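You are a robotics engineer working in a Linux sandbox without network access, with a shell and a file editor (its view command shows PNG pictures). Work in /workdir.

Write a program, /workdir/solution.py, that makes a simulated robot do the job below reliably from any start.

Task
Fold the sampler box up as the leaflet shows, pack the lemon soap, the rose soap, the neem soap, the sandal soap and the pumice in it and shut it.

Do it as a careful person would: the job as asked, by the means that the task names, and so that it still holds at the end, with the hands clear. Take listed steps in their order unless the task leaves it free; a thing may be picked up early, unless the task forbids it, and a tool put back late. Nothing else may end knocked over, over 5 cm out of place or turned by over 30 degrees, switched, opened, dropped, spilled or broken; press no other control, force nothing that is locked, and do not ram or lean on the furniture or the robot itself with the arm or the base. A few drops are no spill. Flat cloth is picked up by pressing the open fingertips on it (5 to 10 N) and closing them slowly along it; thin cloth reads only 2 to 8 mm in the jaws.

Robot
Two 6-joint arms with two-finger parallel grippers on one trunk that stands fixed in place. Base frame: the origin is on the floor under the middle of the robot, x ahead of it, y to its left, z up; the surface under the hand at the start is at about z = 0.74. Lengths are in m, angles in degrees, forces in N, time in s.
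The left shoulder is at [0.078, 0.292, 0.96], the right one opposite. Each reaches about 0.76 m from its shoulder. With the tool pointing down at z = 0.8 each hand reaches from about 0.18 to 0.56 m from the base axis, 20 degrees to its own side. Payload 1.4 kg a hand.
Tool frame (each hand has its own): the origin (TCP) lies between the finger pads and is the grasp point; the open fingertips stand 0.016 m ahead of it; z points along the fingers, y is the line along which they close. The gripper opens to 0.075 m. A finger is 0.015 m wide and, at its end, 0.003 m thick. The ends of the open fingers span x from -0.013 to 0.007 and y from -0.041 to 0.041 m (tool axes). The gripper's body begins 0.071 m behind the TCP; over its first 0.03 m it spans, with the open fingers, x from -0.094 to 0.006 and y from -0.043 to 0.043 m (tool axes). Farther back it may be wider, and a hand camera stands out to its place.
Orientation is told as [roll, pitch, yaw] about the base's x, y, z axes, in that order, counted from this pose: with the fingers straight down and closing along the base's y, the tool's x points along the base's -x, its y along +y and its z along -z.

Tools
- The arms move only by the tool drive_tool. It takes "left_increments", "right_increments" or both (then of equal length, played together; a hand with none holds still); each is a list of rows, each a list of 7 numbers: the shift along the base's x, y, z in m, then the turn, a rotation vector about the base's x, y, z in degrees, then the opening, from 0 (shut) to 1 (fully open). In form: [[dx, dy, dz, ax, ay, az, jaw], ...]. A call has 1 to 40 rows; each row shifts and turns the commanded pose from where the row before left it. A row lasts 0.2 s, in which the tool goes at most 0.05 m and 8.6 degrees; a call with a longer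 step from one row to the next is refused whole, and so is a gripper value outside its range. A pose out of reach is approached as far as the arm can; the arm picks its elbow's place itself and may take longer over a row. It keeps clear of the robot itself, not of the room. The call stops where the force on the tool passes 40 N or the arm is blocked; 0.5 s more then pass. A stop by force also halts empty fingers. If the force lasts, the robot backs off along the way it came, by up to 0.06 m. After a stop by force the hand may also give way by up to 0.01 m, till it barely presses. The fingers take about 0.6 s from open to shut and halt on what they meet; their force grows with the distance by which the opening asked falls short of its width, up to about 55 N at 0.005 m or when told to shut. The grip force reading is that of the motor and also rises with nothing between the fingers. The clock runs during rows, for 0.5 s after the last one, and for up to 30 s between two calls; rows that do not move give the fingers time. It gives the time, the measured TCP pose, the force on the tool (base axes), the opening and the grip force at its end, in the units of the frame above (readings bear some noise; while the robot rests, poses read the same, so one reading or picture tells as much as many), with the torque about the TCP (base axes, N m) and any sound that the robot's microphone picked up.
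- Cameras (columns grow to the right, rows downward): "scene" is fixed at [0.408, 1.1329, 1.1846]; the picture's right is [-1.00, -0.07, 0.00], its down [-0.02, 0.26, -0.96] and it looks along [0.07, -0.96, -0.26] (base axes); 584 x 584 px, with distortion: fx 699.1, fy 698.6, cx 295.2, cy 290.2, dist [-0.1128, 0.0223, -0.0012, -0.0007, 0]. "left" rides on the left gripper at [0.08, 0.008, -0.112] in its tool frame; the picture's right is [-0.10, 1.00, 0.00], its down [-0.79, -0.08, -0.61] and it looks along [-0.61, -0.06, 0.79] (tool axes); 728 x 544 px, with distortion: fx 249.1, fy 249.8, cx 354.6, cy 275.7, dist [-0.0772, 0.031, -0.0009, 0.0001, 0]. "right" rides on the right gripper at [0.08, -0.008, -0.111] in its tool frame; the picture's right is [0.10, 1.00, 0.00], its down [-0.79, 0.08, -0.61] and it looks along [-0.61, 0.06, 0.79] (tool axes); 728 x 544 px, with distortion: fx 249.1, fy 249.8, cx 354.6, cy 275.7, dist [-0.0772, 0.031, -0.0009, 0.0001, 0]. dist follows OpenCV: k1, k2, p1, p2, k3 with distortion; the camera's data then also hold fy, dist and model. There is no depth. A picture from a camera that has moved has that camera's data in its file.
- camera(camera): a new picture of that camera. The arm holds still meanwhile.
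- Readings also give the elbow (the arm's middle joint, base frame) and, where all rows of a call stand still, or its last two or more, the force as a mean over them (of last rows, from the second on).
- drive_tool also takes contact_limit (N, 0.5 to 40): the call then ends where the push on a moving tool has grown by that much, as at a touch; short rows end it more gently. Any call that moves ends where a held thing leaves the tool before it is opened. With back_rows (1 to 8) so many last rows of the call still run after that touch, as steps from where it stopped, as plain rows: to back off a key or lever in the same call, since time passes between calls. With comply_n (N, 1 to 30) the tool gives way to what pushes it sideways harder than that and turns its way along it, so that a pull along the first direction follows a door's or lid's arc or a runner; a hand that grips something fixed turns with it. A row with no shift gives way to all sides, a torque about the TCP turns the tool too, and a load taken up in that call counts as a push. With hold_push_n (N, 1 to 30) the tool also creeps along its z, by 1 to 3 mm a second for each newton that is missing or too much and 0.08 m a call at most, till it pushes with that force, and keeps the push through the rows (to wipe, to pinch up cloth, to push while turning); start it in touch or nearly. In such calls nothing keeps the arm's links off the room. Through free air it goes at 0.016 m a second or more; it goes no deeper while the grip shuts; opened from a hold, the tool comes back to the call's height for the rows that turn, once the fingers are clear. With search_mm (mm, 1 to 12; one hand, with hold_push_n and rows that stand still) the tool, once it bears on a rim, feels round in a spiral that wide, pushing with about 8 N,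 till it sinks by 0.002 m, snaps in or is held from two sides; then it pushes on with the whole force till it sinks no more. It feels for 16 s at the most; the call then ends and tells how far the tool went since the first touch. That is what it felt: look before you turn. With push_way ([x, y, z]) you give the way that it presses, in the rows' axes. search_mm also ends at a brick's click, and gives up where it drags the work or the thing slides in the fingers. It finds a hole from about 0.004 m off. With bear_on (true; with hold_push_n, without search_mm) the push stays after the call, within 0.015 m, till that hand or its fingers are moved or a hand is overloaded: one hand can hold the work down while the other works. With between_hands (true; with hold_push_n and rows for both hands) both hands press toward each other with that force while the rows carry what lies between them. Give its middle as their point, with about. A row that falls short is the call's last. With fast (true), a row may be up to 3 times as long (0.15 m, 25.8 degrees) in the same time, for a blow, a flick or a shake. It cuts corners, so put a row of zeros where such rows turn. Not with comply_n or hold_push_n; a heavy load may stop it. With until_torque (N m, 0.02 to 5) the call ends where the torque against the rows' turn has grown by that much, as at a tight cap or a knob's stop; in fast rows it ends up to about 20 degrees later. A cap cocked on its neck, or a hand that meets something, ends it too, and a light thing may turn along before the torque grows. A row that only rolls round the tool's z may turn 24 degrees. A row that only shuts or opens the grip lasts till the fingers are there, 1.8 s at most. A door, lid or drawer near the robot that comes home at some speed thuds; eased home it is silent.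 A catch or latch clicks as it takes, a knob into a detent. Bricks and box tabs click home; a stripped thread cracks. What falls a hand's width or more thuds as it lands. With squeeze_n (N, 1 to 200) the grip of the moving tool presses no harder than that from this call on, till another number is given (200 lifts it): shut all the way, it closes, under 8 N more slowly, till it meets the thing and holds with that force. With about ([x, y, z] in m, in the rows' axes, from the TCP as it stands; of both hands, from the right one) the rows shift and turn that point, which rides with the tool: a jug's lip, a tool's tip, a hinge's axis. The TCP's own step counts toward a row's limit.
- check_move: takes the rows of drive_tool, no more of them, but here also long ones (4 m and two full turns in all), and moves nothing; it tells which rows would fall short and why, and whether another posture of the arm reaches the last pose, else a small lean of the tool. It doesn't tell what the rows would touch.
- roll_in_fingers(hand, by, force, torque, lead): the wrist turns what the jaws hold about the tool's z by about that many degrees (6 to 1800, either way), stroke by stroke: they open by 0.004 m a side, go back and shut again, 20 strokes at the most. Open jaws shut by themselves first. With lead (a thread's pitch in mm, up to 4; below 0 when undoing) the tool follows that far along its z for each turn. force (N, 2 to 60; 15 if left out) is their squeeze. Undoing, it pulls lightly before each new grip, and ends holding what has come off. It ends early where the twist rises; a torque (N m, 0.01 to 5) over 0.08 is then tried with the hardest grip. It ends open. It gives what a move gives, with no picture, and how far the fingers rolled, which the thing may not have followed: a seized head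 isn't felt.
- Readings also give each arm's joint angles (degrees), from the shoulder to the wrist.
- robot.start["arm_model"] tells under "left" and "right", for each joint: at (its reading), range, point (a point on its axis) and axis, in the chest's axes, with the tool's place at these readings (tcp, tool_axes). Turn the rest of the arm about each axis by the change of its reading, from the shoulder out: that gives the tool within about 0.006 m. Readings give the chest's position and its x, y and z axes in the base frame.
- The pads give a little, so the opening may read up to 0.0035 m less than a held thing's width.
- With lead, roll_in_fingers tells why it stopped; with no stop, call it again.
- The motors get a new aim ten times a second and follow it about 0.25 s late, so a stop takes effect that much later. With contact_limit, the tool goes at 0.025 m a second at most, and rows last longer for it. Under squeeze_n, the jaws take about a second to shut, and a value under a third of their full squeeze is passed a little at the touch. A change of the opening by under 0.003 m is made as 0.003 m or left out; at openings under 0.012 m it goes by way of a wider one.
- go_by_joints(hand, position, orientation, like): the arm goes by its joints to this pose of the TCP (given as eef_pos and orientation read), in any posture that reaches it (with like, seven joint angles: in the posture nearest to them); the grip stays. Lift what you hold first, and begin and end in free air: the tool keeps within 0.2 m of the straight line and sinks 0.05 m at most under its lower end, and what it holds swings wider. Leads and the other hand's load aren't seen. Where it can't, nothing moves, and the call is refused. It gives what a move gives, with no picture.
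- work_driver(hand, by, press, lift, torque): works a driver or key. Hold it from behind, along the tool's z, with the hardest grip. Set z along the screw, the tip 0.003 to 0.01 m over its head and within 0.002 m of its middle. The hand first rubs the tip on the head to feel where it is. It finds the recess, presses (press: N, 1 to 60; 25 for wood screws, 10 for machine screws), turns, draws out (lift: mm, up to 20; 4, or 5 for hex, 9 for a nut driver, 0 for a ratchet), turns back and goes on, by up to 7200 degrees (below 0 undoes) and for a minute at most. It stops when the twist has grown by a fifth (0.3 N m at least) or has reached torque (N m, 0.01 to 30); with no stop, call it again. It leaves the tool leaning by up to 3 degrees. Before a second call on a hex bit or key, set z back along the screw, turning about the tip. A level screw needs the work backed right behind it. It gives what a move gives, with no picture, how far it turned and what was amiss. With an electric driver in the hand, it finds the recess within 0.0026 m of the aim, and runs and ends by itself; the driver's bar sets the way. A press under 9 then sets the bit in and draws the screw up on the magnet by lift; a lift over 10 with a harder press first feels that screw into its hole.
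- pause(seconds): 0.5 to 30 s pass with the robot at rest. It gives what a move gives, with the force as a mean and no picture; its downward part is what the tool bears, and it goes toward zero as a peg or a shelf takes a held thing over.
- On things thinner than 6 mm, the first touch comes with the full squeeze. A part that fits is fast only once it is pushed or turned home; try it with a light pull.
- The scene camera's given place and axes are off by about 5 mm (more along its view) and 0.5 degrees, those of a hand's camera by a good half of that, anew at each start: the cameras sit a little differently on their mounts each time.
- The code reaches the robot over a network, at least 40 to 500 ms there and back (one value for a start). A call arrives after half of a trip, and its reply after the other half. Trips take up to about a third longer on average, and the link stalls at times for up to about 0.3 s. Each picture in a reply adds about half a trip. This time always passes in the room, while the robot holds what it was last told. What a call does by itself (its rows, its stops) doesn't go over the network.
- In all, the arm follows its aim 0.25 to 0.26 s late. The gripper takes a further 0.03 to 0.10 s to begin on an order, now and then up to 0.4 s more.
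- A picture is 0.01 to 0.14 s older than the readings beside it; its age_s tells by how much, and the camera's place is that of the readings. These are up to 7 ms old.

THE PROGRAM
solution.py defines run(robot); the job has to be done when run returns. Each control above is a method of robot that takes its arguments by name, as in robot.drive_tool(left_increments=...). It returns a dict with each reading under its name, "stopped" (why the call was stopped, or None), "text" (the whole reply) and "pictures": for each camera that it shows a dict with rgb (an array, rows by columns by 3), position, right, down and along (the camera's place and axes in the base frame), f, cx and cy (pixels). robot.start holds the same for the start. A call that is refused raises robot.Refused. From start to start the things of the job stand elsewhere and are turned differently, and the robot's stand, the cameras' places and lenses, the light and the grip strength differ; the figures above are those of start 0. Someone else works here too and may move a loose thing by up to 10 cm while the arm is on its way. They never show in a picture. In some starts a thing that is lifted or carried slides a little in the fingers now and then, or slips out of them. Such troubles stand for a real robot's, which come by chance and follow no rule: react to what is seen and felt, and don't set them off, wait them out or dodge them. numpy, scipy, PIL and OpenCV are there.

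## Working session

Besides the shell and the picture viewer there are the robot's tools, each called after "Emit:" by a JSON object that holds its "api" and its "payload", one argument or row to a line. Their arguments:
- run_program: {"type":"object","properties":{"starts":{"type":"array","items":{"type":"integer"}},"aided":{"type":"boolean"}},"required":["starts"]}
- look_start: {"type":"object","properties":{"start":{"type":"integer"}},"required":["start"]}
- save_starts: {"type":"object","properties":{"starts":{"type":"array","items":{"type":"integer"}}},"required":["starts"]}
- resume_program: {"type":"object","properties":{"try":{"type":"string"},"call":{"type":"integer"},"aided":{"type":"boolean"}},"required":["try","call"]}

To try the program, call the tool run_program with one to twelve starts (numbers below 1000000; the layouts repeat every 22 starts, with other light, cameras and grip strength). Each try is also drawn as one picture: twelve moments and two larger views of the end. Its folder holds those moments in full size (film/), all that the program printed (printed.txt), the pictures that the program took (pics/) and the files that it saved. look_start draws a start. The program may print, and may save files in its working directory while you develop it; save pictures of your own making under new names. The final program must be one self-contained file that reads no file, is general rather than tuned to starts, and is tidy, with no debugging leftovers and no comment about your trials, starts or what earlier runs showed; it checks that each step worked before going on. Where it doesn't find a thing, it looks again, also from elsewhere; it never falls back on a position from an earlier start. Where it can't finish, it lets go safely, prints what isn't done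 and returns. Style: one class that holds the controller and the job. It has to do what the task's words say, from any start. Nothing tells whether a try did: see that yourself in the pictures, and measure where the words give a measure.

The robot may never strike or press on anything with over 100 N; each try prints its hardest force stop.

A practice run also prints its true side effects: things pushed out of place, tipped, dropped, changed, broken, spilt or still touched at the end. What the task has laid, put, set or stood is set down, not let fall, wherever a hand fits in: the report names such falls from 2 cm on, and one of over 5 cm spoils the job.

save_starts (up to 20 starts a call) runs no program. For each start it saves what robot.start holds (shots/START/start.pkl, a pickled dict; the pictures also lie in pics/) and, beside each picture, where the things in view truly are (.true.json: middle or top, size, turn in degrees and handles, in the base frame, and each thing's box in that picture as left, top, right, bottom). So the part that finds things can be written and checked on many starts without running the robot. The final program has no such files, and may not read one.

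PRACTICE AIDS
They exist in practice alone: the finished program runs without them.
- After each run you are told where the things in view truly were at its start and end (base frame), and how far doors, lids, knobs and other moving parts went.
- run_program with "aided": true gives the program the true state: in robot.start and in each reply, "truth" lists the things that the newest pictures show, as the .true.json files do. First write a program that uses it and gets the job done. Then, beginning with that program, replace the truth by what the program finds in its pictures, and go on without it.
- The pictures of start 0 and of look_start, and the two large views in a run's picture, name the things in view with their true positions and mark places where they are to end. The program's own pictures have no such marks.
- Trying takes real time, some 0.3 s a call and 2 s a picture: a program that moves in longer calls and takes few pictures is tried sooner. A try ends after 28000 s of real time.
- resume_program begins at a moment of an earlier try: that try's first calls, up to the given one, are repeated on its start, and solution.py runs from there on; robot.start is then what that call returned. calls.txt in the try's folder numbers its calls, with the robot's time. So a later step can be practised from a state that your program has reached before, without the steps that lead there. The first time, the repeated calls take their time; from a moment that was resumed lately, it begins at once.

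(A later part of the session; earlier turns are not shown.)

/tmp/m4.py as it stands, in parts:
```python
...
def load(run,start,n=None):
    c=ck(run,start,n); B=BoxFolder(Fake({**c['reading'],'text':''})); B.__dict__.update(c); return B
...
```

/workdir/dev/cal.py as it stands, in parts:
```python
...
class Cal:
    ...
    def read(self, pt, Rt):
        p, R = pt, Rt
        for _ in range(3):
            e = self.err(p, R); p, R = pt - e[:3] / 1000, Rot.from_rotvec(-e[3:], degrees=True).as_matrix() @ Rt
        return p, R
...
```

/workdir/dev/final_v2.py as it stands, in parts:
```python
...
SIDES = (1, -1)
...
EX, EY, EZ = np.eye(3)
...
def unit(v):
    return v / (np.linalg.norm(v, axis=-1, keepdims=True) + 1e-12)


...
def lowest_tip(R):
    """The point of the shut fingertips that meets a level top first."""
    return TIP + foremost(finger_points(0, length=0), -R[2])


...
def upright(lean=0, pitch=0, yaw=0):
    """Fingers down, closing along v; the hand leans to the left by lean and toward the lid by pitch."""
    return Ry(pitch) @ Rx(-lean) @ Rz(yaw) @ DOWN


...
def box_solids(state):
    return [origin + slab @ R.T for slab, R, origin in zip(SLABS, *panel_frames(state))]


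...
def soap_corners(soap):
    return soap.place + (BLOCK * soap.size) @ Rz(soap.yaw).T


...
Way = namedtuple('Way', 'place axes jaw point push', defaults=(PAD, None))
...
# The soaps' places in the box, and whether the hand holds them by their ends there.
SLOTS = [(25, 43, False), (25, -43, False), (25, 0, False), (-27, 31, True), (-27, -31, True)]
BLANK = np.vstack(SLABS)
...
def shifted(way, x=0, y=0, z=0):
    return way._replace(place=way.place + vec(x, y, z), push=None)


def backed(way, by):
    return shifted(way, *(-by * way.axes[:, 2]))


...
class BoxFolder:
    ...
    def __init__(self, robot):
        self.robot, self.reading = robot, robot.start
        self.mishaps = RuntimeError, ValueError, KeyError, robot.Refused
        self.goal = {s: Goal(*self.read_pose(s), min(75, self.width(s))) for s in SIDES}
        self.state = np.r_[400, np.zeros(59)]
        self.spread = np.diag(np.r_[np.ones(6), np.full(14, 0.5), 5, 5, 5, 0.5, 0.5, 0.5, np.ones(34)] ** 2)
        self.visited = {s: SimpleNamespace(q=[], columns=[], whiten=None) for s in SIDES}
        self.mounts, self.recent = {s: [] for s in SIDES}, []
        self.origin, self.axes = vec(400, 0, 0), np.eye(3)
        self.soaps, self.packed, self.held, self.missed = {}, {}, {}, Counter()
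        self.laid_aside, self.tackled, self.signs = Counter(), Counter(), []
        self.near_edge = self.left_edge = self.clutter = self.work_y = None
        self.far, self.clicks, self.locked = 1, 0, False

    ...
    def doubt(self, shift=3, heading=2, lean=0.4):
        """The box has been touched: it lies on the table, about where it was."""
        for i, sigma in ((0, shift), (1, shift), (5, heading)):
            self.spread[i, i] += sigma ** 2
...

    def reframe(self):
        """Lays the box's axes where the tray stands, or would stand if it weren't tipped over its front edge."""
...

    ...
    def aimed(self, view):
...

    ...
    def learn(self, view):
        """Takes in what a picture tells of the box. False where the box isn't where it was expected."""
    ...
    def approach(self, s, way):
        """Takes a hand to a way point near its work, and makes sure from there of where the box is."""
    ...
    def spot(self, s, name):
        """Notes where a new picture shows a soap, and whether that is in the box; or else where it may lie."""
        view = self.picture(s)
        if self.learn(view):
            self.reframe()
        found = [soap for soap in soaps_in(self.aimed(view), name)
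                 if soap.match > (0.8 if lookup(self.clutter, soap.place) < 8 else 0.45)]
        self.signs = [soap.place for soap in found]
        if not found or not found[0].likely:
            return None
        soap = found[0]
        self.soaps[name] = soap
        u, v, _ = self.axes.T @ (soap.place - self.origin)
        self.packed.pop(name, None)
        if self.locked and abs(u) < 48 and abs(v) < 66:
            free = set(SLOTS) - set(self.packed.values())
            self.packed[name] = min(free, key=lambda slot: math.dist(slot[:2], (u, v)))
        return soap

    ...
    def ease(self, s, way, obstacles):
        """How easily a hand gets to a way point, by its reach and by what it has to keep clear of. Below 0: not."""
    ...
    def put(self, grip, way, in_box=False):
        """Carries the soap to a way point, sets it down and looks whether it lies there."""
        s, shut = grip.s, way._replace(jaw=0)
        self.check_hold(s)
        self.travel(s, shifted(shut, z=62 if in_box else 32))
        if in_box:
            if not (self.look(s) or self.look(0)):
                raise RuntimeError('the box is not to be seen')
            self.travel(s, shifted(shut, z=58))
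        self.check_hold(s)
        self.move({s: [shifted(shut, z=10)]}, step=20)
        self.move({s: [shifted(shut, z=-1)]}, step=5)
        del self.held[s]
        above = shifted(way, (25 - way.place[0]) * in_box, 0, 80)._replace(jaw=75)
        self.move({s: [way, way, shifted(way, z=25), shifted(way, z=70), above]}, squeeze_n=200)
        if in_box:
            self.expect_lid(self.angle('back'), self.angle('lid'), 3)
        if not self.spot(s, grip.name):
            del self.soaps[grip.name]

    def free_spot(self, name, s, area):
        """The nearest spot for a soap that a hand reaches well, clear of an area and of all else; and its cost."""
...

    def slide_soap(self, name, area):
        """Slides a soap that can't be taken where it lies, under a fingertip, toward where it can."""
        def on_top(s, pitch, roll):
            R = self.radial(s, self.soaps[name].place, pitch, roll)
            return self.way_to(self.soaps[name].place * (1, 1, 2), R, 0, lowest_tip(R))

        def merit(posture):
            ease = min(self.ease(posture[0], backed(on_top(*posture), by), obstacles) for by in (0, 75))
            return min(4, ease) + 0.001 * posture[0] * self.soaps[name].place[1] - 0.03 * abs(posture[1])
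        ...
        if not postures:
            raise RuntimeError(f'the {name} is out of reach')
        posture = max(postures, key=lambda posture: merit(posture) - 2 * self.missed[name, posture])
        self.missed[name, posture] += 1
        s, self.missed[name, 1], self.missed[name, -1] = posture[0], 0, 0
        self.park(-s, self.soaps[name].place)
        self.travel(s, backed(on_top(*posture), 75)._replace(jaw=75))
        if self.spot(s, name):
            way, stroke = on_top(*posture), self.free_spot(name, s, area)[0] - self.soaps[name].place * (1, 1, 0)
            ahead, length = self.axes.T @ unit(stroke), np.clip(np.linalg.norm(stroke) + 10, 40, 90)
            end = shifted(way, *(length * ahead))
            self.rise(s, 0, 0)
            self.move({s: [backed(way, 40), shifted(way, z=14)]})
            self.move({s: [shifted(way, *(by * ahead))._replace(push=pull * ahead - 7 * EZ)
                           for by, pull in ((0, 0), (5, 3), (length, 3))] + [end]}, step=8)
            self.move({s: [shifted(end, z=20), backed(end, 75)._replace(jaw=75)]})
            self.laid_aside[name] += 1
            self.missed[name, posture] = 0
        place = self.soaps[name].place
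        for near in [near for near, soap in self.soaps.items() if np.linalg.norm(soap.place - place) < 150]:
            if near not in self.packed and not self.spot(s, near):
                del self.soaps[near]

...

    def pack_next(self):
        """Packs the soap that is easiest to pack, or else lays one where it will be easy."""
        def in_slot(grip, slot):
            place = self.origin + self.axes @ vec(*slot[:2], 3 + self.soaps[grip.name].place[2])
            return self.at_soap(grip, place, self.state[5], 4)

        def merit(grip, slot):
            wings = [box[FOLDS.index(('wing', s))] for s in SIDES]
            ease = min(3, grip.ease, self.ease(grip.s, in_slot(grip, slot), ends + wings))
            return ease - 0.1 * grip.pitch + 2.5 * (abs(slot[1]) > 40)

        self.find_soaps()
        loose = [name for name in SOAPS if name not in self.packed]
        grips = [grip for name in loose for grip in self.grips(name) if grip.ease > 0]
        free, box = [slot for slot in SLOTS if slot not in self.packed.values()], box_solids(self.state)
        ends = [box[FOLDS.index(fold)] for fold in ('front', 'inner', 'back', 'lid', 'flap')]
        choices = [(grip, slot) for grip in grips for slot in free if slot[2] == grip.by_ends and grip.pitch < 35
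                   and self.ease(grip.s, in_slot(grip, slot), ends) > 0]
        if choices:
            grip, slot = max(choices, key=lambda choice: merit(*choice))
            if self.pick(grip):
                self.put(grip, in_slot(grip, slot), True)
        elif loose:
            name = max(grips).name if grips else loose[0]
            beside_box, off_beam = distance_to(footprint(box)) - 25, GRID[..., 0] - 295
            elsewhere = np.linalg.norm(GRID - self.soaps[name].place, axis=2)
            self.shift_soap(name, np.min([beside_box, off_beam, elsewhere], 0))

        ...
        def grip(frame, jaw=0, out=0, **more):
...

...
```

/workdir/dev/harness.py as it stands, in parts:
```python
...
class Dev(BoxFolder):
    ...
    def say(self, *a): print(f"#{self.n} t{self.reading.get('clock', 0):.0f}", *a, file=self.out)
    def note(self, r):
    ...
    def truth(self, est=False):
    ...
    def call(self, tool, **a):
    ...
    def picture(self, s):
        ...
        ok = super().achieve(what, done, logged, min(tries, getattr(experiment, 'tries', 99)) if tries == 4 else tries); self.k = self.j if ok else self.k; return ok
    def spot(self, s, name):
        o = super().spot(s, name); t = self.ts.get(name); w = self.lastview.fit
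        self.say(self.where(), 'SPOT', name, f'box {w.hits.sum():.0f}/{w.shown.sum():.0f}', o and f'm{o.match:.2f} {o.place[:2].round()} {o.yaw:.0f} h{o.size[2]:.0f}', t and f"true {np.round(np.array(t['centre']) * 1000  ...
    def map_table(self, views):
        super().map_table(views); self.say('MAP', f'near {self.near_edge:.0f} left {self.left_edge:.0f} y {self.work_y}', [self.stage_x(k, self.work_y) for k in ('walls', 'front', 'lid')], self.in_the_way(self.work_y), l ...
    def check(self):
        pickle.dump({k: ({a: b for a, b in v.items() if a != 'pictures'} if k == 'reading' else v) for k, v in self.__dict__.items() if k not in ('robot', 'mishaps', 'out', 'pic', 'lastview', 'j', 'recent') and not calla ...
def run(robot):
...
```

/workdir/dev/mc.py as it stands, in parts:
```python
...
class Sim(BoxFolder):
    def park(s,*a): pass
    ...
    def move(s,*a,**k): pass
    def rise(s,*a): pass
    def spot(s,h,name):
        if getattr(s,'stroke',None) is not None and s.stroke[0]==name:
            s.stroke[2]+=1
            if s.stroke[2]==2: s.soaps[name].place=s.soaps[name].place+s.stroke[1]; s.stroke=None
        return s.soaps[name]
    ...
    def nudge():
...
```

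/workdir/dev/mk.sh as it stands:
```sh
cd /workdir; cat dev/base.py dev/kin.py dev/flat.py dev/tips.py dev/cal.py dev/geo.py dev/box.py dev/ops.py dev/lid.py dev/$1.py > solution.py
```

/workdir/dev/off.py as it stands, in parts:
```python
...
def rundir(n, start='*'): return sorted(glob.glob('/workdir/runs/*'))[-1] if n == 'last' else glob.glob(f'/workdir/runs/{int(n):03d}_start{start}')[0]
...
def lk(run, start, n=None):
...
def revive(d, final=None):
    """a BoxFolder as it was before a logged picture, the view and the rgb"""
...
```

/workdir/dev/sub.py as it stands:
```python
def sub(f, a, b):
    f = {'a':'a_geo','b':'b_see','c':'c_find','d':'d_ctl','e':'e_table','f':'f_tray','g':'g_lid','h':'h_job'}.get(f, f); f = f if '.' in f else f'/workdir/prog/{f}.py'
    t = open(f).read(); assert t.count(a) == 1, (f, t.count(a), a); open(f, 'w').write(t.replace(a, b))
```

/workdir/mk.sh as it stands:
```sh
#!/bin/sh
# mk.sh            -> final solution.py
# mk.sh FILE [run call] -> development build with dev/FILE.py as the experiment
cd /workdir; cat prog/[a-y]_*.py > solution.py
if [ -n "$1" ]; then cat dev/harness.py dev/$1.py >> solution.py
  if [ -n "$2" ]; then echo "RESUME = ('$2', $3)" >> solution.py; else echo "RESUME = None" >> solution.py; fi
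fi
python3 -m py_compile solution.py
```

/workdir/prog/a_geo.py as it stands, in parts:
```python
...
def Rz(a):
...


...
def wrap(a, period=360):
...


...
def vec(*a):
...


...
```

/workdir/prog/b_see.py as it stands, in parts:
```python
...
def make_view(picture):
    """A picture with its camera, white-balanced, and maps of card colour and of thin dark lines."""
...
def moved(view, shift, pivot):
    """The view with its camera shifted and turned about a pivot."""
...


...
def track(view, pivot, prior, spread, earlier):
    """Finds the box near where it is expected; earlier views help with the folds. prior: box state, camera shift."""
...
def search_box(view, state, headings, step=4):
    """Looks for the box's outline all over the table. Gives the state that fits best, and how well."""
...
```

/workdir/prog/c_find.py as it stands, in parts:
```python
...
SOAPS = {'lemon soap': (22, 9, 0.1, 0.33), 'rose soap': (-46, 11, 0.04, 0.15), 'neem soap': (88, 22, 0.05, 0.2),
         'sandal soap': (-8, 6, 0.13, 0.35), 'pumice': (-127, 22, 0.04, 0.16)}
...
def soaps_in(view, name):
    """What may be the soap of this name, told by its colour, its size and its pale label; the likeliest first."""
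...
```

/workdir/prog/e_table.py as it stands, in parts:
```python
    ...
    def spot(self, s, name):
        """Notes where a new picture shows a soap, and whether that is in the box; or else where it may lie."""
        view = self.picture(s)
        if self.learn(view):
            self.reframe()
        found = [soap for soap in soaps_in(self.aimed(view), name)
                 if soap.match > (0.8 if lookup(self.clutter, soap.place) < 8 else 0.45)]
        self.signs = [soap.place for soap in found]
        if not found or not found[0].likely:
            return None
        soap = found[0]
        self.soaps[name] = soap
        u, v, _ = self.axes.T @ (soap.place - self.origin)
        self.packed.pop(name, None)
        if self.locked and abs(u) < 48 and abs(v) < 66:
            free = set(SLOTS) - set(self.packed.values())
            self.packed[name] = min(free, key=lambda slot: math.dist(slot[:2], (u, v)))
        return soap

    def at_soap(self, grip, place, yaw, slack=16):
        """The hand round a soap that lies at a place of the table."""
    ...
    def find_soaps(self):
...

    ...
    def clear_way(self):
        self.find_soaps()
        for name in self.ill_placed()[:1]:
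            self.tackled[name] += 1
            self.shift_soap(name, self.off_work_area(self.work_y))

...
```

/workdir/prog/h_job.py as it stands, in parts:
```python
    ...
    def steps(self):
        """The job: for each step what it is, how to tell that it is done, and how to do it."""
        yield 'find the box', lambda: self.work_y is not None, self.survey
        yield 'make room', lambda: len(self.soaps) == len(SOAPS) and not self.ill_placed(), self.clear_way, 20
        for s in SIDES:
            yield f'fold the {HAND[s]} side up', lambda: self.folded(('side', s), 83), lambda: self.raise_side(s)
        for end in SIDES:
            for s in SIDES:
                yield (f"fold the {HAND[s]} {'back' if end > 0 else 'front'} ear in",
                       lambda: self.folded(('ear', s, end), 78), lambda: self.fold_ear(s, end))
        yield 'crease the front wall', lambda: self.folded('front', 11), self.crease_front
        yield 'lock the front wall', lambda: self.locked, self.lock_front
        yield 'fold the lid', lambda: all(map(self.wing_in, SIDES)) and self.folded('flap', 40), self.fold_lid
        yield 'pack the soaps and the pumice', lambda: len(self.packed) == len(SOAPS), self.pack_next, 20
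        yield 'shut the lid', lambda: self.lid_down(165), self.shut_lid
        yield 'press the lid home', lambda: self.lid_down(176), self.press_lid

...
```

View /workdir/v/a.png

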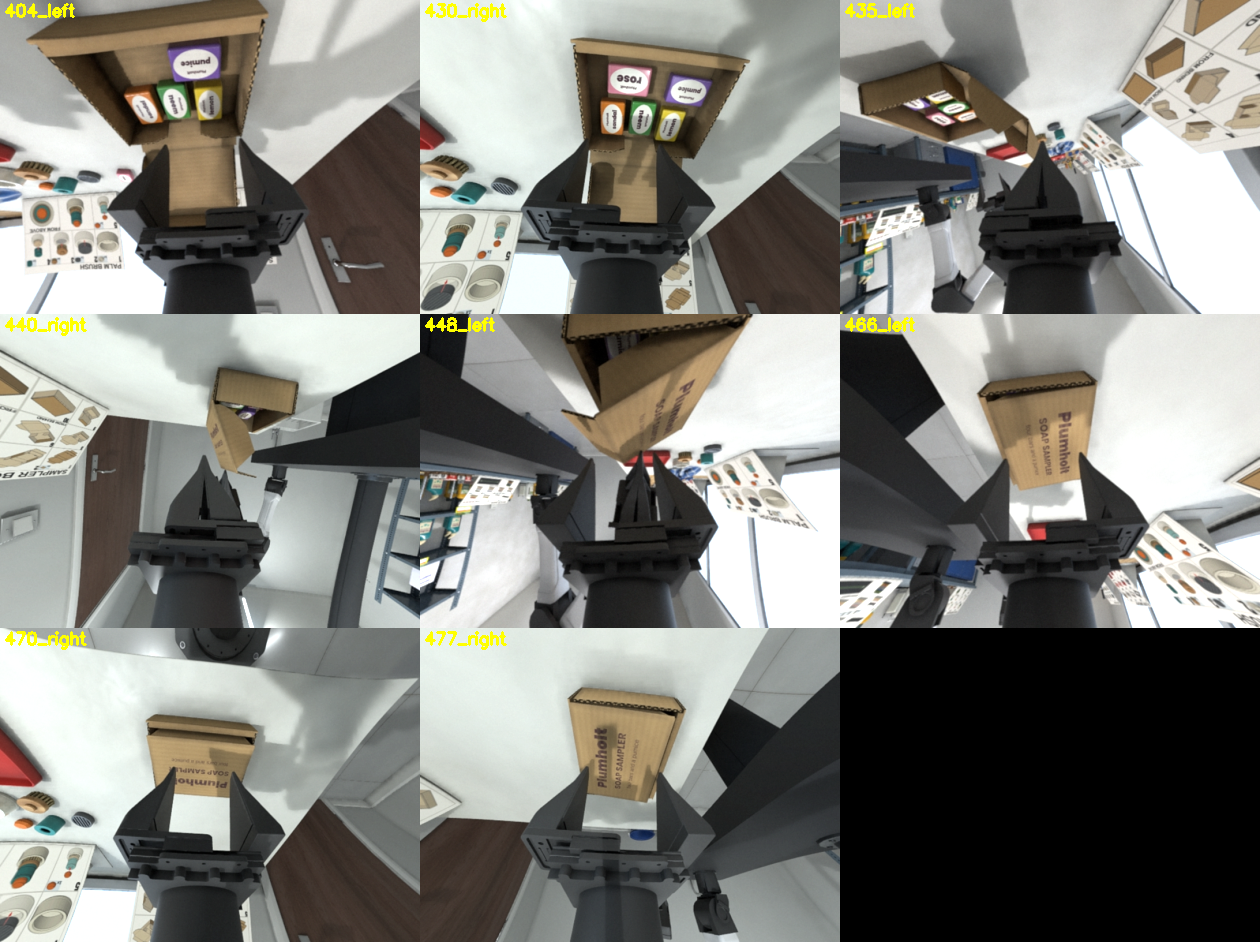

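```bash
cd /workdir && cat > dev/inbox.py <<'EOF'
"""positions of the soaps in the box, from a try's pictures alone"""
exec(open('/workdir/dev/off.py').read())
def measure(f, guess):
    j=json.load(open(f[:-4]+'.json')); v=make_view({**j,'rgb':np.ascontiguousarray(cv2.imread(f)[...,::-1])})
    st=np.r_[guess,0,0,0,0,90,81,99,42,18,58,90,90,90,100,90,90,90,100,np.zeros(6)]
    found,score=search_box(v,st[:20],np.arange(-12,13,6)); st[:6]=found[:6]
    sp=np.diag(np.r_[10,10,.1,.1,.1,4,1,2,2,15,15,8,np.full(8,2),5,5,8,4,4,4]**2)
    x,info,hits,shown=track(v,v.eye,st,sp,[]); a=moved(v,x[20:],v.eye); out={}
    for n in SOAPS:
        for s in soaps_in(a,n)[:1]:
            u,w,_=Rz(-x[5])@(s.place-x[:3])
            if abs(u)<60 and abs(w)<80 and s.match>0.6: out[n[:4]]=f'{u:.0f},{w:.0f},{wrap(s.yaw-x[5],180):.0f}'
    return f'{hits.sum():.0f}/{shown.sum():.0f} box {x[0]:.0f},{x[1]:.0f},{x[5]:.0f}',out
if __name__=='__main__':
    d=rundir(sys.argv[1],sys.argv[2])
    for f in sorted(glob.glob(d+'/pics/*.png')):
        n=int(os.path.basename(f)[:3])
        if int(sys.argv[3])<=n<=int(sys.argv[4]) and 'scene' not in f: print(os.path.basename(f),*measure(f,vec(370,-60)))
EOF
python3 dev/inbox.py 110 117 340 431; python3 - <<'EOF'
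import cv2, numpy as np
d='/workdir/runs/110_start117/pics/'
ims=[]
for n in '344_left 350_left 356_left 362_left 365_right 371_right'.split():
    a=cv2.resize(cv2.imread(d+n+'.png')[0:400,120:600],(360,300),interpolation=cv2.INTER_AREA); a=np.clip(a*1.3,0,255).astype(np.uint8); cv2.putText(a,n,(4,16),0,0.55,(0,255,255),2); ims.append(a)
cv2.imwrite('/workdir/v/a.png',np.vstack([np.hstack(ims[i:i+3]) for i in (0,3)]))
EOF
```

```text
344_left.png 257/310 box 362,-74,-2 {}
347_right.png 246/313 box 367,-69,-5 {}
350_left.png 1/103 box 720,451,6 {}
356_left.png 148/148 box 369,-73,-2 {}
362_left.png 202/241 box 367,-72,-1 {'lemo': '31,41,-0'}
365_right.png 52/156 box 364,-174,-8 {}
371_right.png 146/149 box 376,-76,-7 {'lemo': '31,43,-1', 'sand': '56,-38,-89'}
376_right.png 206/244 box 374,-75,-6 {'lemo': '31,42,-1', 'sand': '26,-42,1'}
379_left.png 22/83 box 690,-326,-13 {}
386_left.png 154/155 box 365,-72,-1 {'lemo': '32,42,-3', 'neem': '53,-8,89'}
391_left.png 143/148 box 367,-78,-3 {'lemo': '32,42,-3', 'neem': '25,-4,3', 'sand': '27,-50,1'}
393_left.png 0/0 box 464,-280,-12 {}
399_left.png 135/141 box 370,-69,-1 {'sand': '28,-50,-1', 'pumi': '34,36,-74'}
404_left.png 197/223 box 367,-72,-2 {'lemo': '31,41,-0', 'neem': '24,-5,1', 'sand': '26,-49,0', 'pumi': '-23,30,-90'}
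408_right.png 0/0 box 472,-16,-6 {}
417_right.png 40/130 box 590,-12,19 {}
419_right.png 47/97 box 770,210,-17 {}
425_right.png 125/141 box 372,-85,-10 {'lemo': '32,43,2'}
430_right.png 170/204 box 365,-73,-6 {'lemo': '31,41,-3', 'rose': '-26,-27,90', 'neem': '24,-3,-1', 'sand': '27,-46,4', 'pumi': '-22,52,89'}
```

View /workdir/v/a.png

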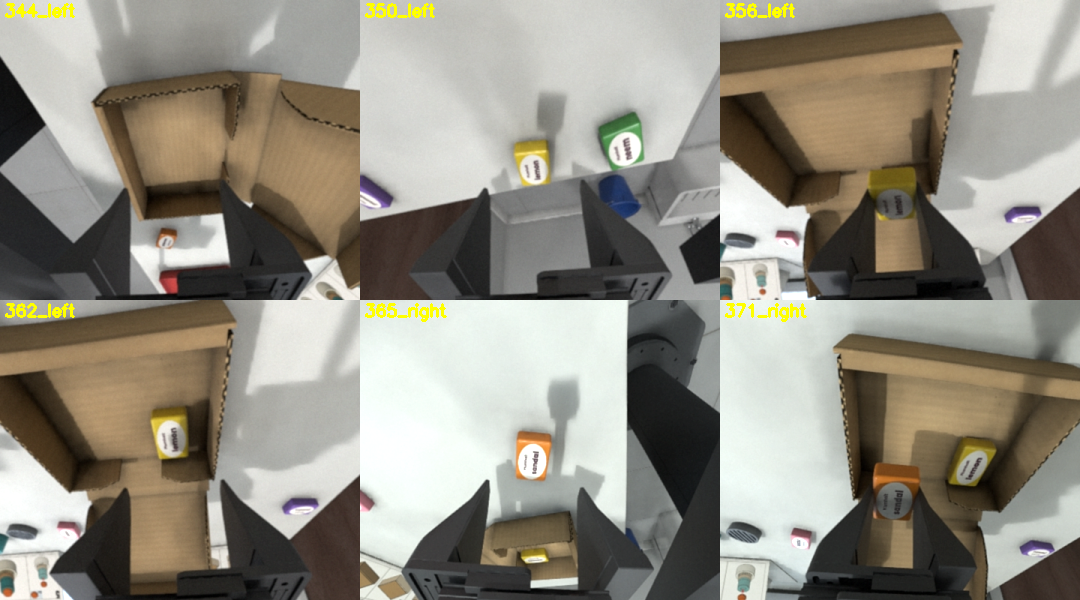

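```bash
cd /workdir
python3 - <<'EOF'
import cv2, numpy as np
d='/workdir/runs/110_start117/pics/'
ims=[]
for n in '404_left 425_right 430_right'.split():
    a=cv2.resize(cv2.imread(d+n+'.png')[20:320,170:570],(400,300),interpolation=cv2.INTER_AREA); a=np.clip(a*1.5,0,255).astype(np.uint8); cv2.putText(a,n,(4,16),0,0.55,(0,255,255),2); ims.append(a)
cv2.imwrite('/workdir/v/a.png',np.hstack(ims))
EOF
sed -n '360,388p' runs/110_start117/calls.txt | awk '{printf "%s:%s:%s ", $1,$2,substr($4,1,1)}'; sed -n 1,50p prog/c_find.py | grep -n "^def\|^[A-Z]" 
```

```text
360:696.0:d 361:697.2:d 362:699.2:d 363:700.2:d 364:702.6:d 365:703.5:d 366:704.7:d 367:707.0:d 368:707.0:c 369:711.1:d 370:711.2:c 371:712.5:d 372:713.6:d 373:715.7:d 374:716.7:d 375:721.3:d 376:721.4:c 377:722.4:d 378:723.6:d 379:724.8:d 380:727.2:d 381:727.3:c 382:732.0:d 383:733.2:d 384:736.1:d 385:736.2:c 386:737.6:d 387:741.6:d 388:742.8:d 1:CELL = 4
2:GRID = table_grid(CELL)
5:def find_fingertips(view, p, R, jaw):
23:def table_reach(views, middle, outward):
38:def bare_table(view):
47:def cells(points):
```

View /workdir/v/a.png

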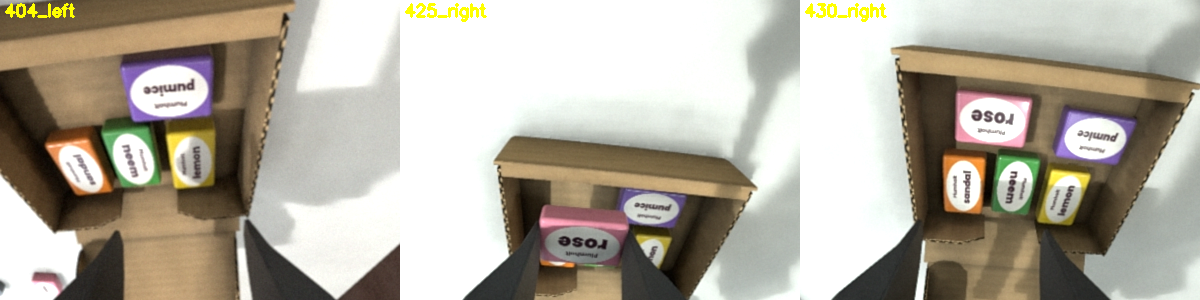

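```bash
cd /workdir
cat > /tmp/e3.py <<'EOF'
exec(open('/workdir/dev/sub.py').read())
sub('d','(-27, 31, True), (-27, -31, True)','(-27, 33, True), (-27, -33, True)')
sub('d','''        self.laid_aside, self.tackled, self.signs = Counter(), Counter(), []
''','''        self.laid_aside, self.tackled, self.nudged, self.signs = Counter(), Counter(), Counter(), []
''')
sub('e','''    def spot(self, s, name):
        """Notes where a new picture shows a soap, and whether that is in the box; or else where it may lie."""
        view = self.picture(s)
        if self.learn(view):
            self.reframe()
        found = [soap for soap in soaps_in(self.aimed(view), name)
''','''    def spot(self, s, name, *others):
        """Looks for a soap in a new picture, and for others beside it. Gives that soap if it is seen."""
        view = self.picture(s)
        if self.learn(view):
            self.reframe()
        return [self.note_soap(self.aimed(view), each) for each in (*others, name)][-1]

    def note_soap(self, view, name):
        """Notes where a picture shows a soap, and whether that is in the box; or else where it may lie."""
        found = [soap for soap in soaps_in(view, name)
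''')
sub('e','''        u, v, _ = self.axes.T @ (soap.place - self.origin)
''','''        soap.corners = (soap_corners(soap) - self.origin) @ self.axes
        u, v, _ = soap.corners.mean(0)
''')
sub('e','''        if not self.spot(s, grip.name):
            del self.soaps[grip.name]

    def free_spot''','''        if not self.spot(s, grip.name, *(self.packed if in_box else ())):
            del self.soaps[grip.name]

    def free_spot''')
sub('e','''            way, stroke = on_top(*posture), self.free_spot(name, s, area)[0] - self.soaps[name].place * (1, 1, 0)
            ahead, length = self.axes.T @ unit(stroke), np.clip(np.linalg.norm(stroke) + 10, 40, 90)
            end = shifted(way, *(length * ahead))
            self.rise(s, 0, 0)
            self.move({s: [backed(way, 40), shifted(way, z=14)]})
            self.move({s: [shifted(way, *(by * ahead))._replace(push=pull * ahead - 7 * EZ)
                           for by, pull in ((0, 0), (5, 3), (length, 3))] + [end]}, step=8)
            self.move({s: [shifted(end, z=20), backed(end, 75)._replace(jaw=75)]})
''','''            stroke = self.axes.T @ (self.free_spot(name, s, area)[0] - self.soaps[name].place * (1, 1, 0))
            self.drag_soap(s, on_top(*posture), unit(stroke), np.clip(np.linalg.norm(stroke) + 10, 40, 90), 7)
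''')
sub('e','''    def slide_soap(self, name, area):''','''    def drag_soap(self, s, way, ahead, length, force):
        """Presses the shut fingertips on a soap's top at a way point, and draws it along."""
        end = shifted(way, *(length * ahead))
        self.rise(s, 0, 0)
        self.move({s: [backed(way, 40), shifted(way, z=14)]})
        self.move({s: [shifted(way, *(by * ahead))._replace(push=force * (pull * ahead - EZ))
                       for by, pull in ((0, 0), (min(5, length), 0.43), (length, 0.43))] + [end]}, step=8)
        self.move({s: [shifted(end, z=20), backed(end, 75)._replace(jaw=75)]})

    def slide_soap(self, name, area):''')
sub('e','''    def pack_next(self):
''','''    def jutting(self):
        """The packed soaps that lie where a wing or the flap will come down."""
        return [name for name in self.packed if self.nudged[name] < 3
                and (np.abs(self.soaps[name].corners[:, 1]).max() > 66 or self.soaps[name].corners[:, 0].min() < -51)]

    def nudge(self, name):
        """Slides a packed soap back to its place in the box."""
        def on_top(pitch):
            R = upright(0, -pitch)
            return Way(vec(*middle[:2], self.soaps[name].size[2] + 3), R, 0, lowest_tip(R))

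        middle, box = self.soaps[name].corners.mean(0), box_solids(self.state)
        stroke = vec(*(self.packed[name][:2] - middle[:2]), 0)
        s, pitch = max(product(SIDES, (5, 14, 22)), key=lambda how: self.ease(how[0], on_top(how[1]), box[1:]))
        above = shifted(on_top(pitch), 25 - middle[0], 0, 65)._replace(jaw=75)
        self.nudged[name] += 1
        self.park(-s)
        self.approach(s, above)
        self.drag_soap(s, on_top(pitch), unit(stroke), np.linalg.norm(stroke) + NUDGE[0], NUDGE[1])
        self.move({s: [above]})
        self.doubt(2, 1)
        self.spot(s, *self.packed)

    def pack_next(self):
''')
EOF
python3 /tmp/e3.py; grep -n "def spot" -A3 dev/harness.py | cut -c1-120; sed -i 's/    def spot(self, s, name):/    def spot(self, s, name, *others):/; s/o = super().spot(s, name); t/o = super().spot(s, name, *others); t/' dev/harness.py; sed -i 's/def spot(s,h,name):/def spot(s,h,name,*o):/' dev/mc.py
for r in 107_start35 107_start26; do grep "=====" runs/$r/log.txt | tail -4 | cut -c1-110; done
cat > dev/x3.py <<'EOF'
NUDGE=[3,4]
def experiment(D):
    def show(tag):
        D.call('camera', camera='scene'); b=D.tb; o=[]
        for n in SOAPS:
            t=D.ts[n]; u,v,_=Rz(-b['yaw']-90)@((np.array(t['centre'])-b['centre'])*1000); c=D.soaps[n].corners.mean(0)
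            o.append(f"{n[:4]} {u:.0f},{v:.0f},{wrap(t['yaw']-b['yaw']-90,180):.0f} ({c[0]:.0f},{c[1]:.0f})")
        D.say('>>>',tag,D.truth()[:14],*o,D.jutting())
    D.packed={}; s=-D.far; D.park(-s); D.approach(s,Way(vec(25,0,90),upright(0,-14),75)); D.spot(s,*SOAPS); show('start')
    by={slot:n for n,slot in D.packed.items()}
    for k,(du,dv),par in ((3,(0,20),(3,4)),(1,(0,-14),(3,4)),(4,(-12,-12),(3,6)),(0,(0,14),(3,2.5))):
        n=by[SLOTS[k]]; NUDGE[:]=par
        D.packed[n]=(SLOTS[k][0]+du,SLOTS[k][1]+dv,True); D.nudge(n); show(f'out {n} {du},{dv} {par}'); D.nudged.clear()
        D.nudge(n); show('back'); D.nudged.clear()
EOF
```

```text
67:    def spot(self, s, name):
68-        o = super().spot(s, name); t = self.ts.get(name); w = self.lastview.fit
69-        self.say(self.where(), 'SPOT', name, f'box {w.hits.sum():.0f}/{w.shown.sum():.0f}', o and f'm{o.match:.2f} {o
70-    def map_table(self, views):
#336 t648 ===== pack the soaps and the pumice [386,55,-1 e-5,-6,-0.1] B41(38) L16 P56~ wl100~ wr100~
#350 t670 ===== pack the soaps and the pumice [386,55,-1 e-4,-4,+0.2] B41(38) L16 P56~ wl100 wr100~
#364 t693 ===== shut the lid [386,55,-1 e-4,-6,-0.2] B41(37) L16 P56~ wl100~ wr100
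#399 t760 ===== forced press [375,55,-4 e-6,-6,-0.1] B88~ L93~(89) P86~(57) wl100 wr100
#360 t690 ===== pack the soaps and the pumice [366,43,3 e-0,+1,-0.1] B43 L13 P57 wl100~ wr100
#371 t705 ===== pack the soaps and the pumice [366,43,3 e-0,+1,-0.0] B43 L13 P57~ wl100~ wr100
#384 t724 ===== shut the lid [366,43,3 e-1,+2,+0.1] B43 L13 P57~ wl100~ wr100
#421 t791 ===== forced press [353,40,0 e-1,+4,+0.7] B87~ L92~ P87~(54) wl100 wr100
```

```bash
cd /workdir && cat > /tmp/e4.py <<'EOF'
exec(open('/workdir/dev/sub.py').read())
sub('e','''        self.find_soaps()
        loose = [name''','''        if self.jutting():
            return self.nudge(self.jutting()[0])
        self.find_soaps()
        loose = [name''')
sub('h','''        yield 'pack the soaps and the pumice', lambda: len(self.packed) == len(SOAPS), self.pack_next, 20
''','''        yield ('pack the soaps and the pumice',
               lambda: len(self.packed) == len(SOAPS) and not self.jutting(), self.pack_next, 28)
''')
EOF
python3 /tmp/e4.py; sh mk.sh x3 107_start26 384 && echo built
```

```text
built
```

Emit:
{"api": "resume_program", "payload": {
  "try": "107_start26",
  "call": 384,
  "aided": true
}}

```text
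start 26: the program ran to its end; ended at 734 s after 6 calls; force stops 0; side effects: none; picture: runs/111_start26/film.png
truly, at the start (base frame, m): sampler box middle [0.455, 0.081, 0.741], turned -98.0 degrees; lemon soap middle [0.325, 0.27, 0.749], turned 145.0 degrees; sampler box inside top [0.456, 0.081, 0.743], turned -98.0 degrees; rose soap middle [0.357, -0.201, 0.749], turned 89.0 degrees; neem soap middle [0.517, 0.283, 0.749], turned 54.0 degrees; sandal soap middle [0.569, -0.116, 0.749], turned -131.0 degrees; pumice middle [0.61, 0.264, 0.749], turned -76.0 degrees; sampler box right front ear middle [0.35, -0.011, 0.741], turned to -0.0 degrees (shut 90.0, open 0.0); sampler box inner wall middle [0.312, 0.101, 0.741], turned to -0.0 degrees (shut 90.0, open 0.0); sampler box wall top middle [0.339, 0.097, 0.741], turned to -0.0 degrees (shut 90.0, open 0.0); sampler box front wall middle [0.366, 0.093, 0.741], turned to -0.0 degrees (shut 90.0, open 0.0); sampler box right side middle [0.44, -0.024, 0.741], turned to -0.0 degrees (shut 90.0, open 0.0); sampler box left front ear middle [0.38, 0.199, 0.741], turned to -0.0 degrees (shut 90.0, open 0.0); sampler box right back ear middle [0.528, -0.036, 0.741], turned to 0.0 degrees (shut 90.0, open 0.0); sampler box left side middle [0.47, 0.186, 0.741], turned to -0.0 degrees (shut 90.0, open 0.0); sampler box back wall middle [0.543, 0.069, 0.741], turned to -0.0 degrees (shut 90.0, open 0.0)
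truly, at the end (base frame, m): sampler box middle [0.366, 0.043, 0.741], turned -87.0 degrees; lemon soap middle [0.392, 0.089, 0.752], turned -177.0 degrees; sampler box inside top [0.367, 0.043, 0.743], turned -87.0 degrees; rose soap middle [0.397, 0.0, 0.752], turned -177.0 degrees; neem soap middle [0.397, 0.042, 0.752], turned 4.0 degrees; sandal soap middle [0.347, 0.01, 0.752], turned 92.0 degrees; pumice middle [0.339, 0.073, 0.752], turned -87.0 degrees; sampler box wall top middle [0.304, 0.039, 0.791], turned to 82.5 degrees (shut 90.0, open 0.0); sampler box left back ear middle [0.423, 0.099, 0.766], turned to 91.5 degrees (shut 90.0, open 0.0); sampler box right back ear middle [0.429, -0.008, 0.766], turned to 91.5 degrees (shut 90.0, open 0.0); sampler box back wall middle [0.448, 0.047, 0.758], turned to 42.9 degrees (shut 90.0, open 0.0); sampler box inner wall middle [0.308, 0.04, 0.767], turned to 96.6 degrees (shut 90.0, open 0.0); sampler box left side middle [0.362, 0.124, 0.766], turned to 90.4 degrees (shut 90.0, open 0.0); sampler box right side middle [0.37, -0.039, 0.766], turned to 90.0 degrees (shut 90.0, open 0.0); sampler box front wall middle [0.301, 0.039, 0.766], turned to 89.5 degrees (shut 90.0, open 0.0); sampler box lid middle [0.5, 0.049, 0.824], turned to 12.9 degrees (shut 90.0, open 0.0)
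truly, parts that move: sampler box right front ear turns from 90 (shut) to 0 (open) degrees: -0 at the start, -61.8 to 151.6 on the way, 89.6 at the end; sampler box inner wall turns from 90 (shut) to 0 (open) degrees: -0 at the start, -0.1 to 109.5 on the way, 96.6 at the end; sampler box wall top turns from 90 (shut) to 0 (open) degrees: -0 at the start, -0.3 to 97.8 on the way, 82.5 at the end; sampler box front wall turns from 90 (shut) to 0 (open) degrees: -0 at the start, -0.1 to 90.5 on the way, 89.5 at the end; sampler box right side turns from 90 (shut) to 0 (open) degrees: -0 at the start, -0 to 155.6 on the way, 90 at the end; sampler box left front ear turns from 90 (shut) to 0 (open) degrees: -0 at the start, -38.7 to 151.9 on the way, 89.6 at the end; sampler box right back ear turns from 90 (shut) to 0 (open) degrees: 0 at the start, -58.8 to 155.9 on the way, 91.5 at the end; sampler box left side turns from 90 (shut) to 0 (open) degrees: -0 at the start, -0 to 149.3 on the way, 90.4 at the end
33, in show
    t=D.ts[n]; u,v,_=Rz(-b['yaw']-90)@((np.array(t['centre'])-b['centre'])*1000); c=D.soaps[n].corners.mean(0)
                                                                                    ^^^^^^^^^^^^^^^^^^
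AttributeError: 'types.SimpleNamespace' object has no attribute 'corners'
```

```bash
cd /workdir && cut -c1-150 runs/111_start26/log.txt | head -9; cat > /tmp/p2.py <<'EOF'
exec(open('/workdir/dev/off.py').read())
ns=lk(111,26); B,v,rgb=revive(lk(111,26,ns[1])); B.learn(v); B.reframe(); a=B.aimed(v)
for n in SOAPS:
    for s in soaps_in(a,n)[:2]: print(n,'%.2f'%s.match,s.likely,s.whole,B.axes.T@(s.place-B.origin),s.size)
cv2.imwrite('/workdir/v/a.png',rgb[60:360,170:570,::-1])
EOF
python3 /tmp/p2.py
```

```text
#385 t728 park:6 r@-94,-277,135 w74.9 F0,-1,0 [366,43,3] wl100 
#386 t729 park:6 r@-99,-278,136 w74.9 F1,1,0 [366,43,3] wl100 
#387 t734 approach:2 l@25,1,90 w74.9 F-0,0,1 [366,43,3] B43 L13 
#388 t734 approach:4 LOOK left ok 160/160 s1 0.1s [366,43,3 e-0,+2,+0.1] B43 L13 P57~ wl100~ wr100~
#389 t734  SPOT lemon soap box 159/159 m0.87 [394.  92.] 1 h18 true [392.  89.  12.] 3 (25, 43, False) [366,43,3 e-0,+2,+0.1] B43 L13(16) P57~ wl100~ 
#390 t734 EXC Traceback (most recent call last):
  File "solution.py", line 2124, in run
    try: experiment(D)
         ~~~~~~~~~~^^^
lemon soap 0.87 True True [30.7 45.6  9. ] [52. 34. 18.]
rose soap 0.76 True True [ 31.5 -46.    9. ] [52. 34. 18.]
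rose soap 0.54 False True [ 36.1 -47.3   9. ] [52. 34. 18.]
neem soap 0.77 True True [33.5 -3.   9. ] [52. 34. 18.]
neem soap 0.51 False True [37.4 -2.9  9. ] [52. 34. 18.]
sandal soap 0.63 False True [-19.8 -33.    9. ] [52. 34. 18.]
sandal soap 0.61 False True [ 293.1 -508.5    9. ] [52. 34. 18.]
pumice 0.82 True True [-23.9  32.1   9. ] [52. 34. 18.]
```

View /workdir/v/a.png

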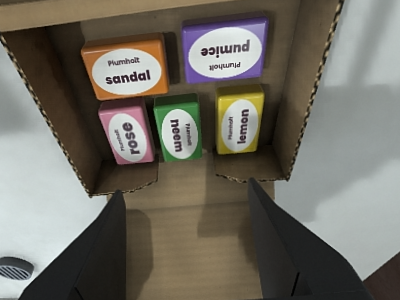

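```bash
cd /workdir && cat > /tmp/e5.py <<'EOF'
exec(open('/workdir/dev/sub.py').read())
sub('e','''        if not found or not found[0].likely:
            return None
        soap = found[0]
        self.soaps[name] = soap
        soap.corners = (soap_corners(soap) - self.origin) @ self.axes
        u, v, _ = soap.corners.mean(0)
        self.packed.pop(name, None)
        if self.locked and abs(u) < 48 and abs(v) < 66:
            free = set(SLOTS) - set(self.packed.values())
            self.packed[name] = min(free, key=lambda slot: math.dist(slot[:2], (u, v)))
        return soap
''','''        for soap in found:
            soap.corners = (soap_corners(soap) - self.origin) @ self.axes
            u, v, _ = soap.corners.mean(0)
            inside = self.locked and abs(u) < 48 and abs(v) < 66
            if soap.likely or inside and name in self.packed and soap.whole and soap.match > 0.55:
                self.soaps[name] = soap
                self.packed.pop(name, None)
                if inside:
                    free = set(SLOTS) - set(self.packed.values())
                    self.packed[name] = min(free, key=lambda slot: math.dist(slot[:2], (u, v)))
                return soap
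        return None
''')
sub('e','.max() > 66 or','.max() > 67 or')
EOF
python3 /tmp/e5.py
sed -i "s/    D.packed={}; s=-D.far;/    D.packed={n:(a,b+2*np.sign(b)*c,c) for n,(a,b,c) in D.packed.items()}; s=-D.far;/" dev/x3.py; sh mk.sh x3 107_start26 384 && echo built
```

```text
built
```

Emit:
{"api": "resume_program", "payload": {
  "try": "107_start26",
  "call": 384,
  "aided": true
}}

```text
start 26: the program ran to its end; ended at 835 s after 82 calls; force stops 0; side effects: none; picture: runs/112_start26/film.png
truly, at the start (base frame, m): sampler box middle [0.455, 0.081, 0.741], turned -98.0 degrees; lemon soap middle [0.325, 0.27, 0.749], turned 145.0 degrees; sampler box inside top [0.456, 0.081, 0.743], turned -98.0 degrees; rose soap middle [0.357, -0.201, 0.749], turned 89.0 degrees; neem soap middle [0.517, 0.283, 0.749], turned 54.0 degrees; sandal soap middle [0.569, -0.116, 0.749], turned -131.0 degrees; pumice middle [0.61, 0.264, 0.749], turned -76.0 degrees; sampler box right front ear middle [0.35, -0.011, 0.741], turned to -0.0 degrees (shut 90.0, open 0.0); sampler box inner wall middle [0.312, 0.101, 0.741], turned to -0.0 degrees (shut 90.0, open 0.0); sampler box wall top middle [0.339, 0.097, 0.741], turned to -0.0 degrees (shut 90.0, open 0.0); sampler box front wall middle [0.366, 0.093, 0.741], turned to -0.0 degrees (shut 90.0, open 0.0); sampler box right side middle [0.44, -0.024, 0.741], turned to -0.0 degrees (shut 90.0, open 0.0); sampler box left front ear middle [0.38, 0.199, 0.741], turned to -0.0 degrees (shut 90.0, open 0.0); sampler box right back ear middle [0.528, -0.036, 0.741], turned to 0.0 degrees (shut 90.0, open 0.0); sampler box left side middle [0.47, 0.186, 0.741], turned to -0.0 degrees (shut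 90.0, open 0.0); sampler box back wall middle [0.543, 0.069, 0.741], turned to -0.0 degrees (shut 90.0, open 0.0)
truly, at the end (base frame, m): sampler box middle [0.362, 0.037, 0.741], turned -88.0 degrees; lemon soap middle [0.385, 0.082, 0.752], turned 175.0 degrees; sampler box inside top [0.363, 0.037, 0.743], turned -88.0 degrees; rose soap middle [0.388, -0.004, 0.752], turned 177.0 degrees; neem soap middle [0.393, 0.036, 0.752], turned 2.0 degrees; sandal soap middle [0.34, 0.006, 0.752], turned 92.0 degrees; pumice middle [0.337, 0.066, 0.752], turned -88.0 degrees; sampler box left side middle [0.359, 0.118, 0.766], turned to 90.3 degrees (shut 90.0, open 0.0); sampler box left back ear middle [0.421, 0.092, 0.766], turned to 91.5 degrees (shut 90.0, open 0.0); sampler box left lid wing middle [0.481, 0.114, 0.836], turned to 100.4 degrees (shut 90.0, open 0.0); sampler box left front ear middle [0.299, 0.087, 0.766], turned to 89.6 degrees (shut 90.0, open 0.0); sampler box back wall middle [0.444, 0.039, 0.758], turned to 42.7 degrees (shut 90.0, open 0.0); sampler box wall top middle [0.3, 0.035, 0.791], turned to 82.5 degrees (shut 90.0, open 0.0); sampler box lid middle [0.496, 0.041, 0.824], turned to 12.8 degrees (shut 90.0, open 0.0); sampler box inner wall middle [0.304, 0.035, 0.767], turned to 96.6 degrees (shut 90.0, open 0.0); sampler box front wall middle [0.297, 0.035, 0.766], turned to 89.5 degrees (shut 90.0, open 0.0)
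truly, parts that move: sampler box right front ear turns from 90 (shut) to 0 (open) degrees: -0 at the start, -0 to 89.6 on the way, 89.6 at the end; sampler box inner wall turns from 90 (shut) to 0 (open) degrees: -0 at the start, -0 to 96.6 on the way, 96.6 at the end; sampler box wall top turns from 90 (shut) to 0 (open) degrees: -0 at the start, -0 to 82.5 on the way, 82.5 at the end; sampler box front wall turns from 90 (shut) to 0 (open) degrees: -0 at the start, -0 to 89.5 on the way, 89.5 at the end; sampler box right side turns from 90 (shut) to 0 (open) degrees: -0 at the start, -0 to 90 on the way, 89.7 at the end; sampler box left front ear turns from 90 (shut) to 0 (open) degrees: -0 at the start, -0 to 89.6 on the way, 89.6 at the end; sampler box right back ear turns from 90 (shut) to 0 (open) degrees: 0 at the start, 0 to 91.5 on the way, 91.5 at the end; sampler box left side turns from 90 (shut) to 0 (open) degrees: -0 at the start, -0 to 90.4 on the way, 90.3 at the end
```

```bash
cd /workdir && grep ">>>\|EXC\|Error" runs/112_start26/log.txt | cut -d' ' -f4- | cut -c1-230; grep "drag_soap" runs/112_start26/log.txt | head -8 | cut -c1-90
```

```text
start [366,43,3] B43 lemo 28,45,0 (31,46) rose 29,-45,0 (32,-46) neem 31,-3,1 (34,-3) sand -21,-32,89 (-19,-33) pumi -25,31,-90 (-24,32) []
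out pumice 0,20 (3, 4) [366,43,3] B43 lemo 28,46,0 (30,45) rose 29,-44,0 (31,-46) neem 31,-3,0 (33,-4) sand -21,-31,89 (-19,-33) pumi -31,55,-90 (-31,54) ['pumice']
back [366,43,3] B43 lemo 28,46,0 (30,45) rose 29,-44,0 (31,-47) neem 31,-3,0 (33,-5) sand -21,-31,89 (-20,-35) pumi -24,30,-90 (-24,29) []
out rose soap 0,-14 (3, 4) [365,39,2] B43 lemo 29,46,0 (30,48) rose 26,-54,-1 (28,-54) neem 31,-2,0 (34,-1) sand -20,-31,89 (-20,-32) pumi -23,30,-90 (-23,31) ['rose soap']
back [365,39,2] B43 lemo 29,46,0 (30,48) rose 26,-42,-5 (27,-41) neem 31,-2,0 (34,-1) sand -20,-31,89 (-20,-32) pumi -23,30,-90 (-23,32) []
out sandal soap -12,-12 (3, 6) [362,37,2] B43 lemo 29,46,0 (30,48) rose 25,-42,-5 (26,-42) neem 31,-2,0 (33,-2) sand -39,-45,-90 (-40,-44) pumi -24,30,-90 (-23,31) ['sandal soap']
back [362,37,2] B43 lemo 29,46,0 (31,48) rose 25,-42,-5 (27,-41) neem 31,-2,0 (33,-1) sand -23,-30,-90 (-23,-30) pumi -24,30,-90 (-23,32) []
out lemon soap 0,14 (3, 2.5) [362,37,2] B43 lemo 25,54,-8 (28,55) rose 25,-42,-5 (28,-44) neem 31,-2,0 (34,-3) sand -23,-30,-90 (-22,-32) pumi -24,30,-90 (-22,30) ['lemon soap']
back [362,37,2] B43 lemo 25,44,-7 (27,44) rose 25,-42,-5 (27,-44) neem 31,-2,0 (34,-4) sand -23,-30,-90 (-22,-32) pumi -24,30,-90 (-22,29) []
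#393 t737 drag_soap:3<nudge:13 l@29,35,87 w0.0 g39 F-1,0,-1 [366,43,3] B43 L13 wl100 
#394 t738 drag_soap:4<nudge:13 l@-19,34,35 w0.0 g39 F-1,-1,1 [366,43,3] B43 wl100 
#395 t740 drag_soap:5<nudge:13 l@-26,57,22 w0.0 g39 F1,-2,-0 [366,43,3] B43 wl100 
#396 t741 drag_soap:7<nudge:13 l@-31,58,97 w74.9 F-1,-0,-0 [366,43,3] B43 wl100 
#402 t746 drag_soap:3<nudge:13 l@29,57,87 w0.0 g42 F2,-0,0 [366,43,3] B43 L13 wl100 
#403 t747 drag_soap:4<nudge:13 l@-25,55,37 w0.0 g43 F1,-1,-2 [366,43,3] B43 wl100 
#404 t749 drag_soap:5<nudge:13 l@-20,31,22 w0.0 g42 F2,-1,-1 [366,43,3] B43 wl100 
#405 t750 drag_soap:7<nudge:13 l@-27,34,93 w74.9 F0,1,-1 [366,43,3] B43 wl100 
```

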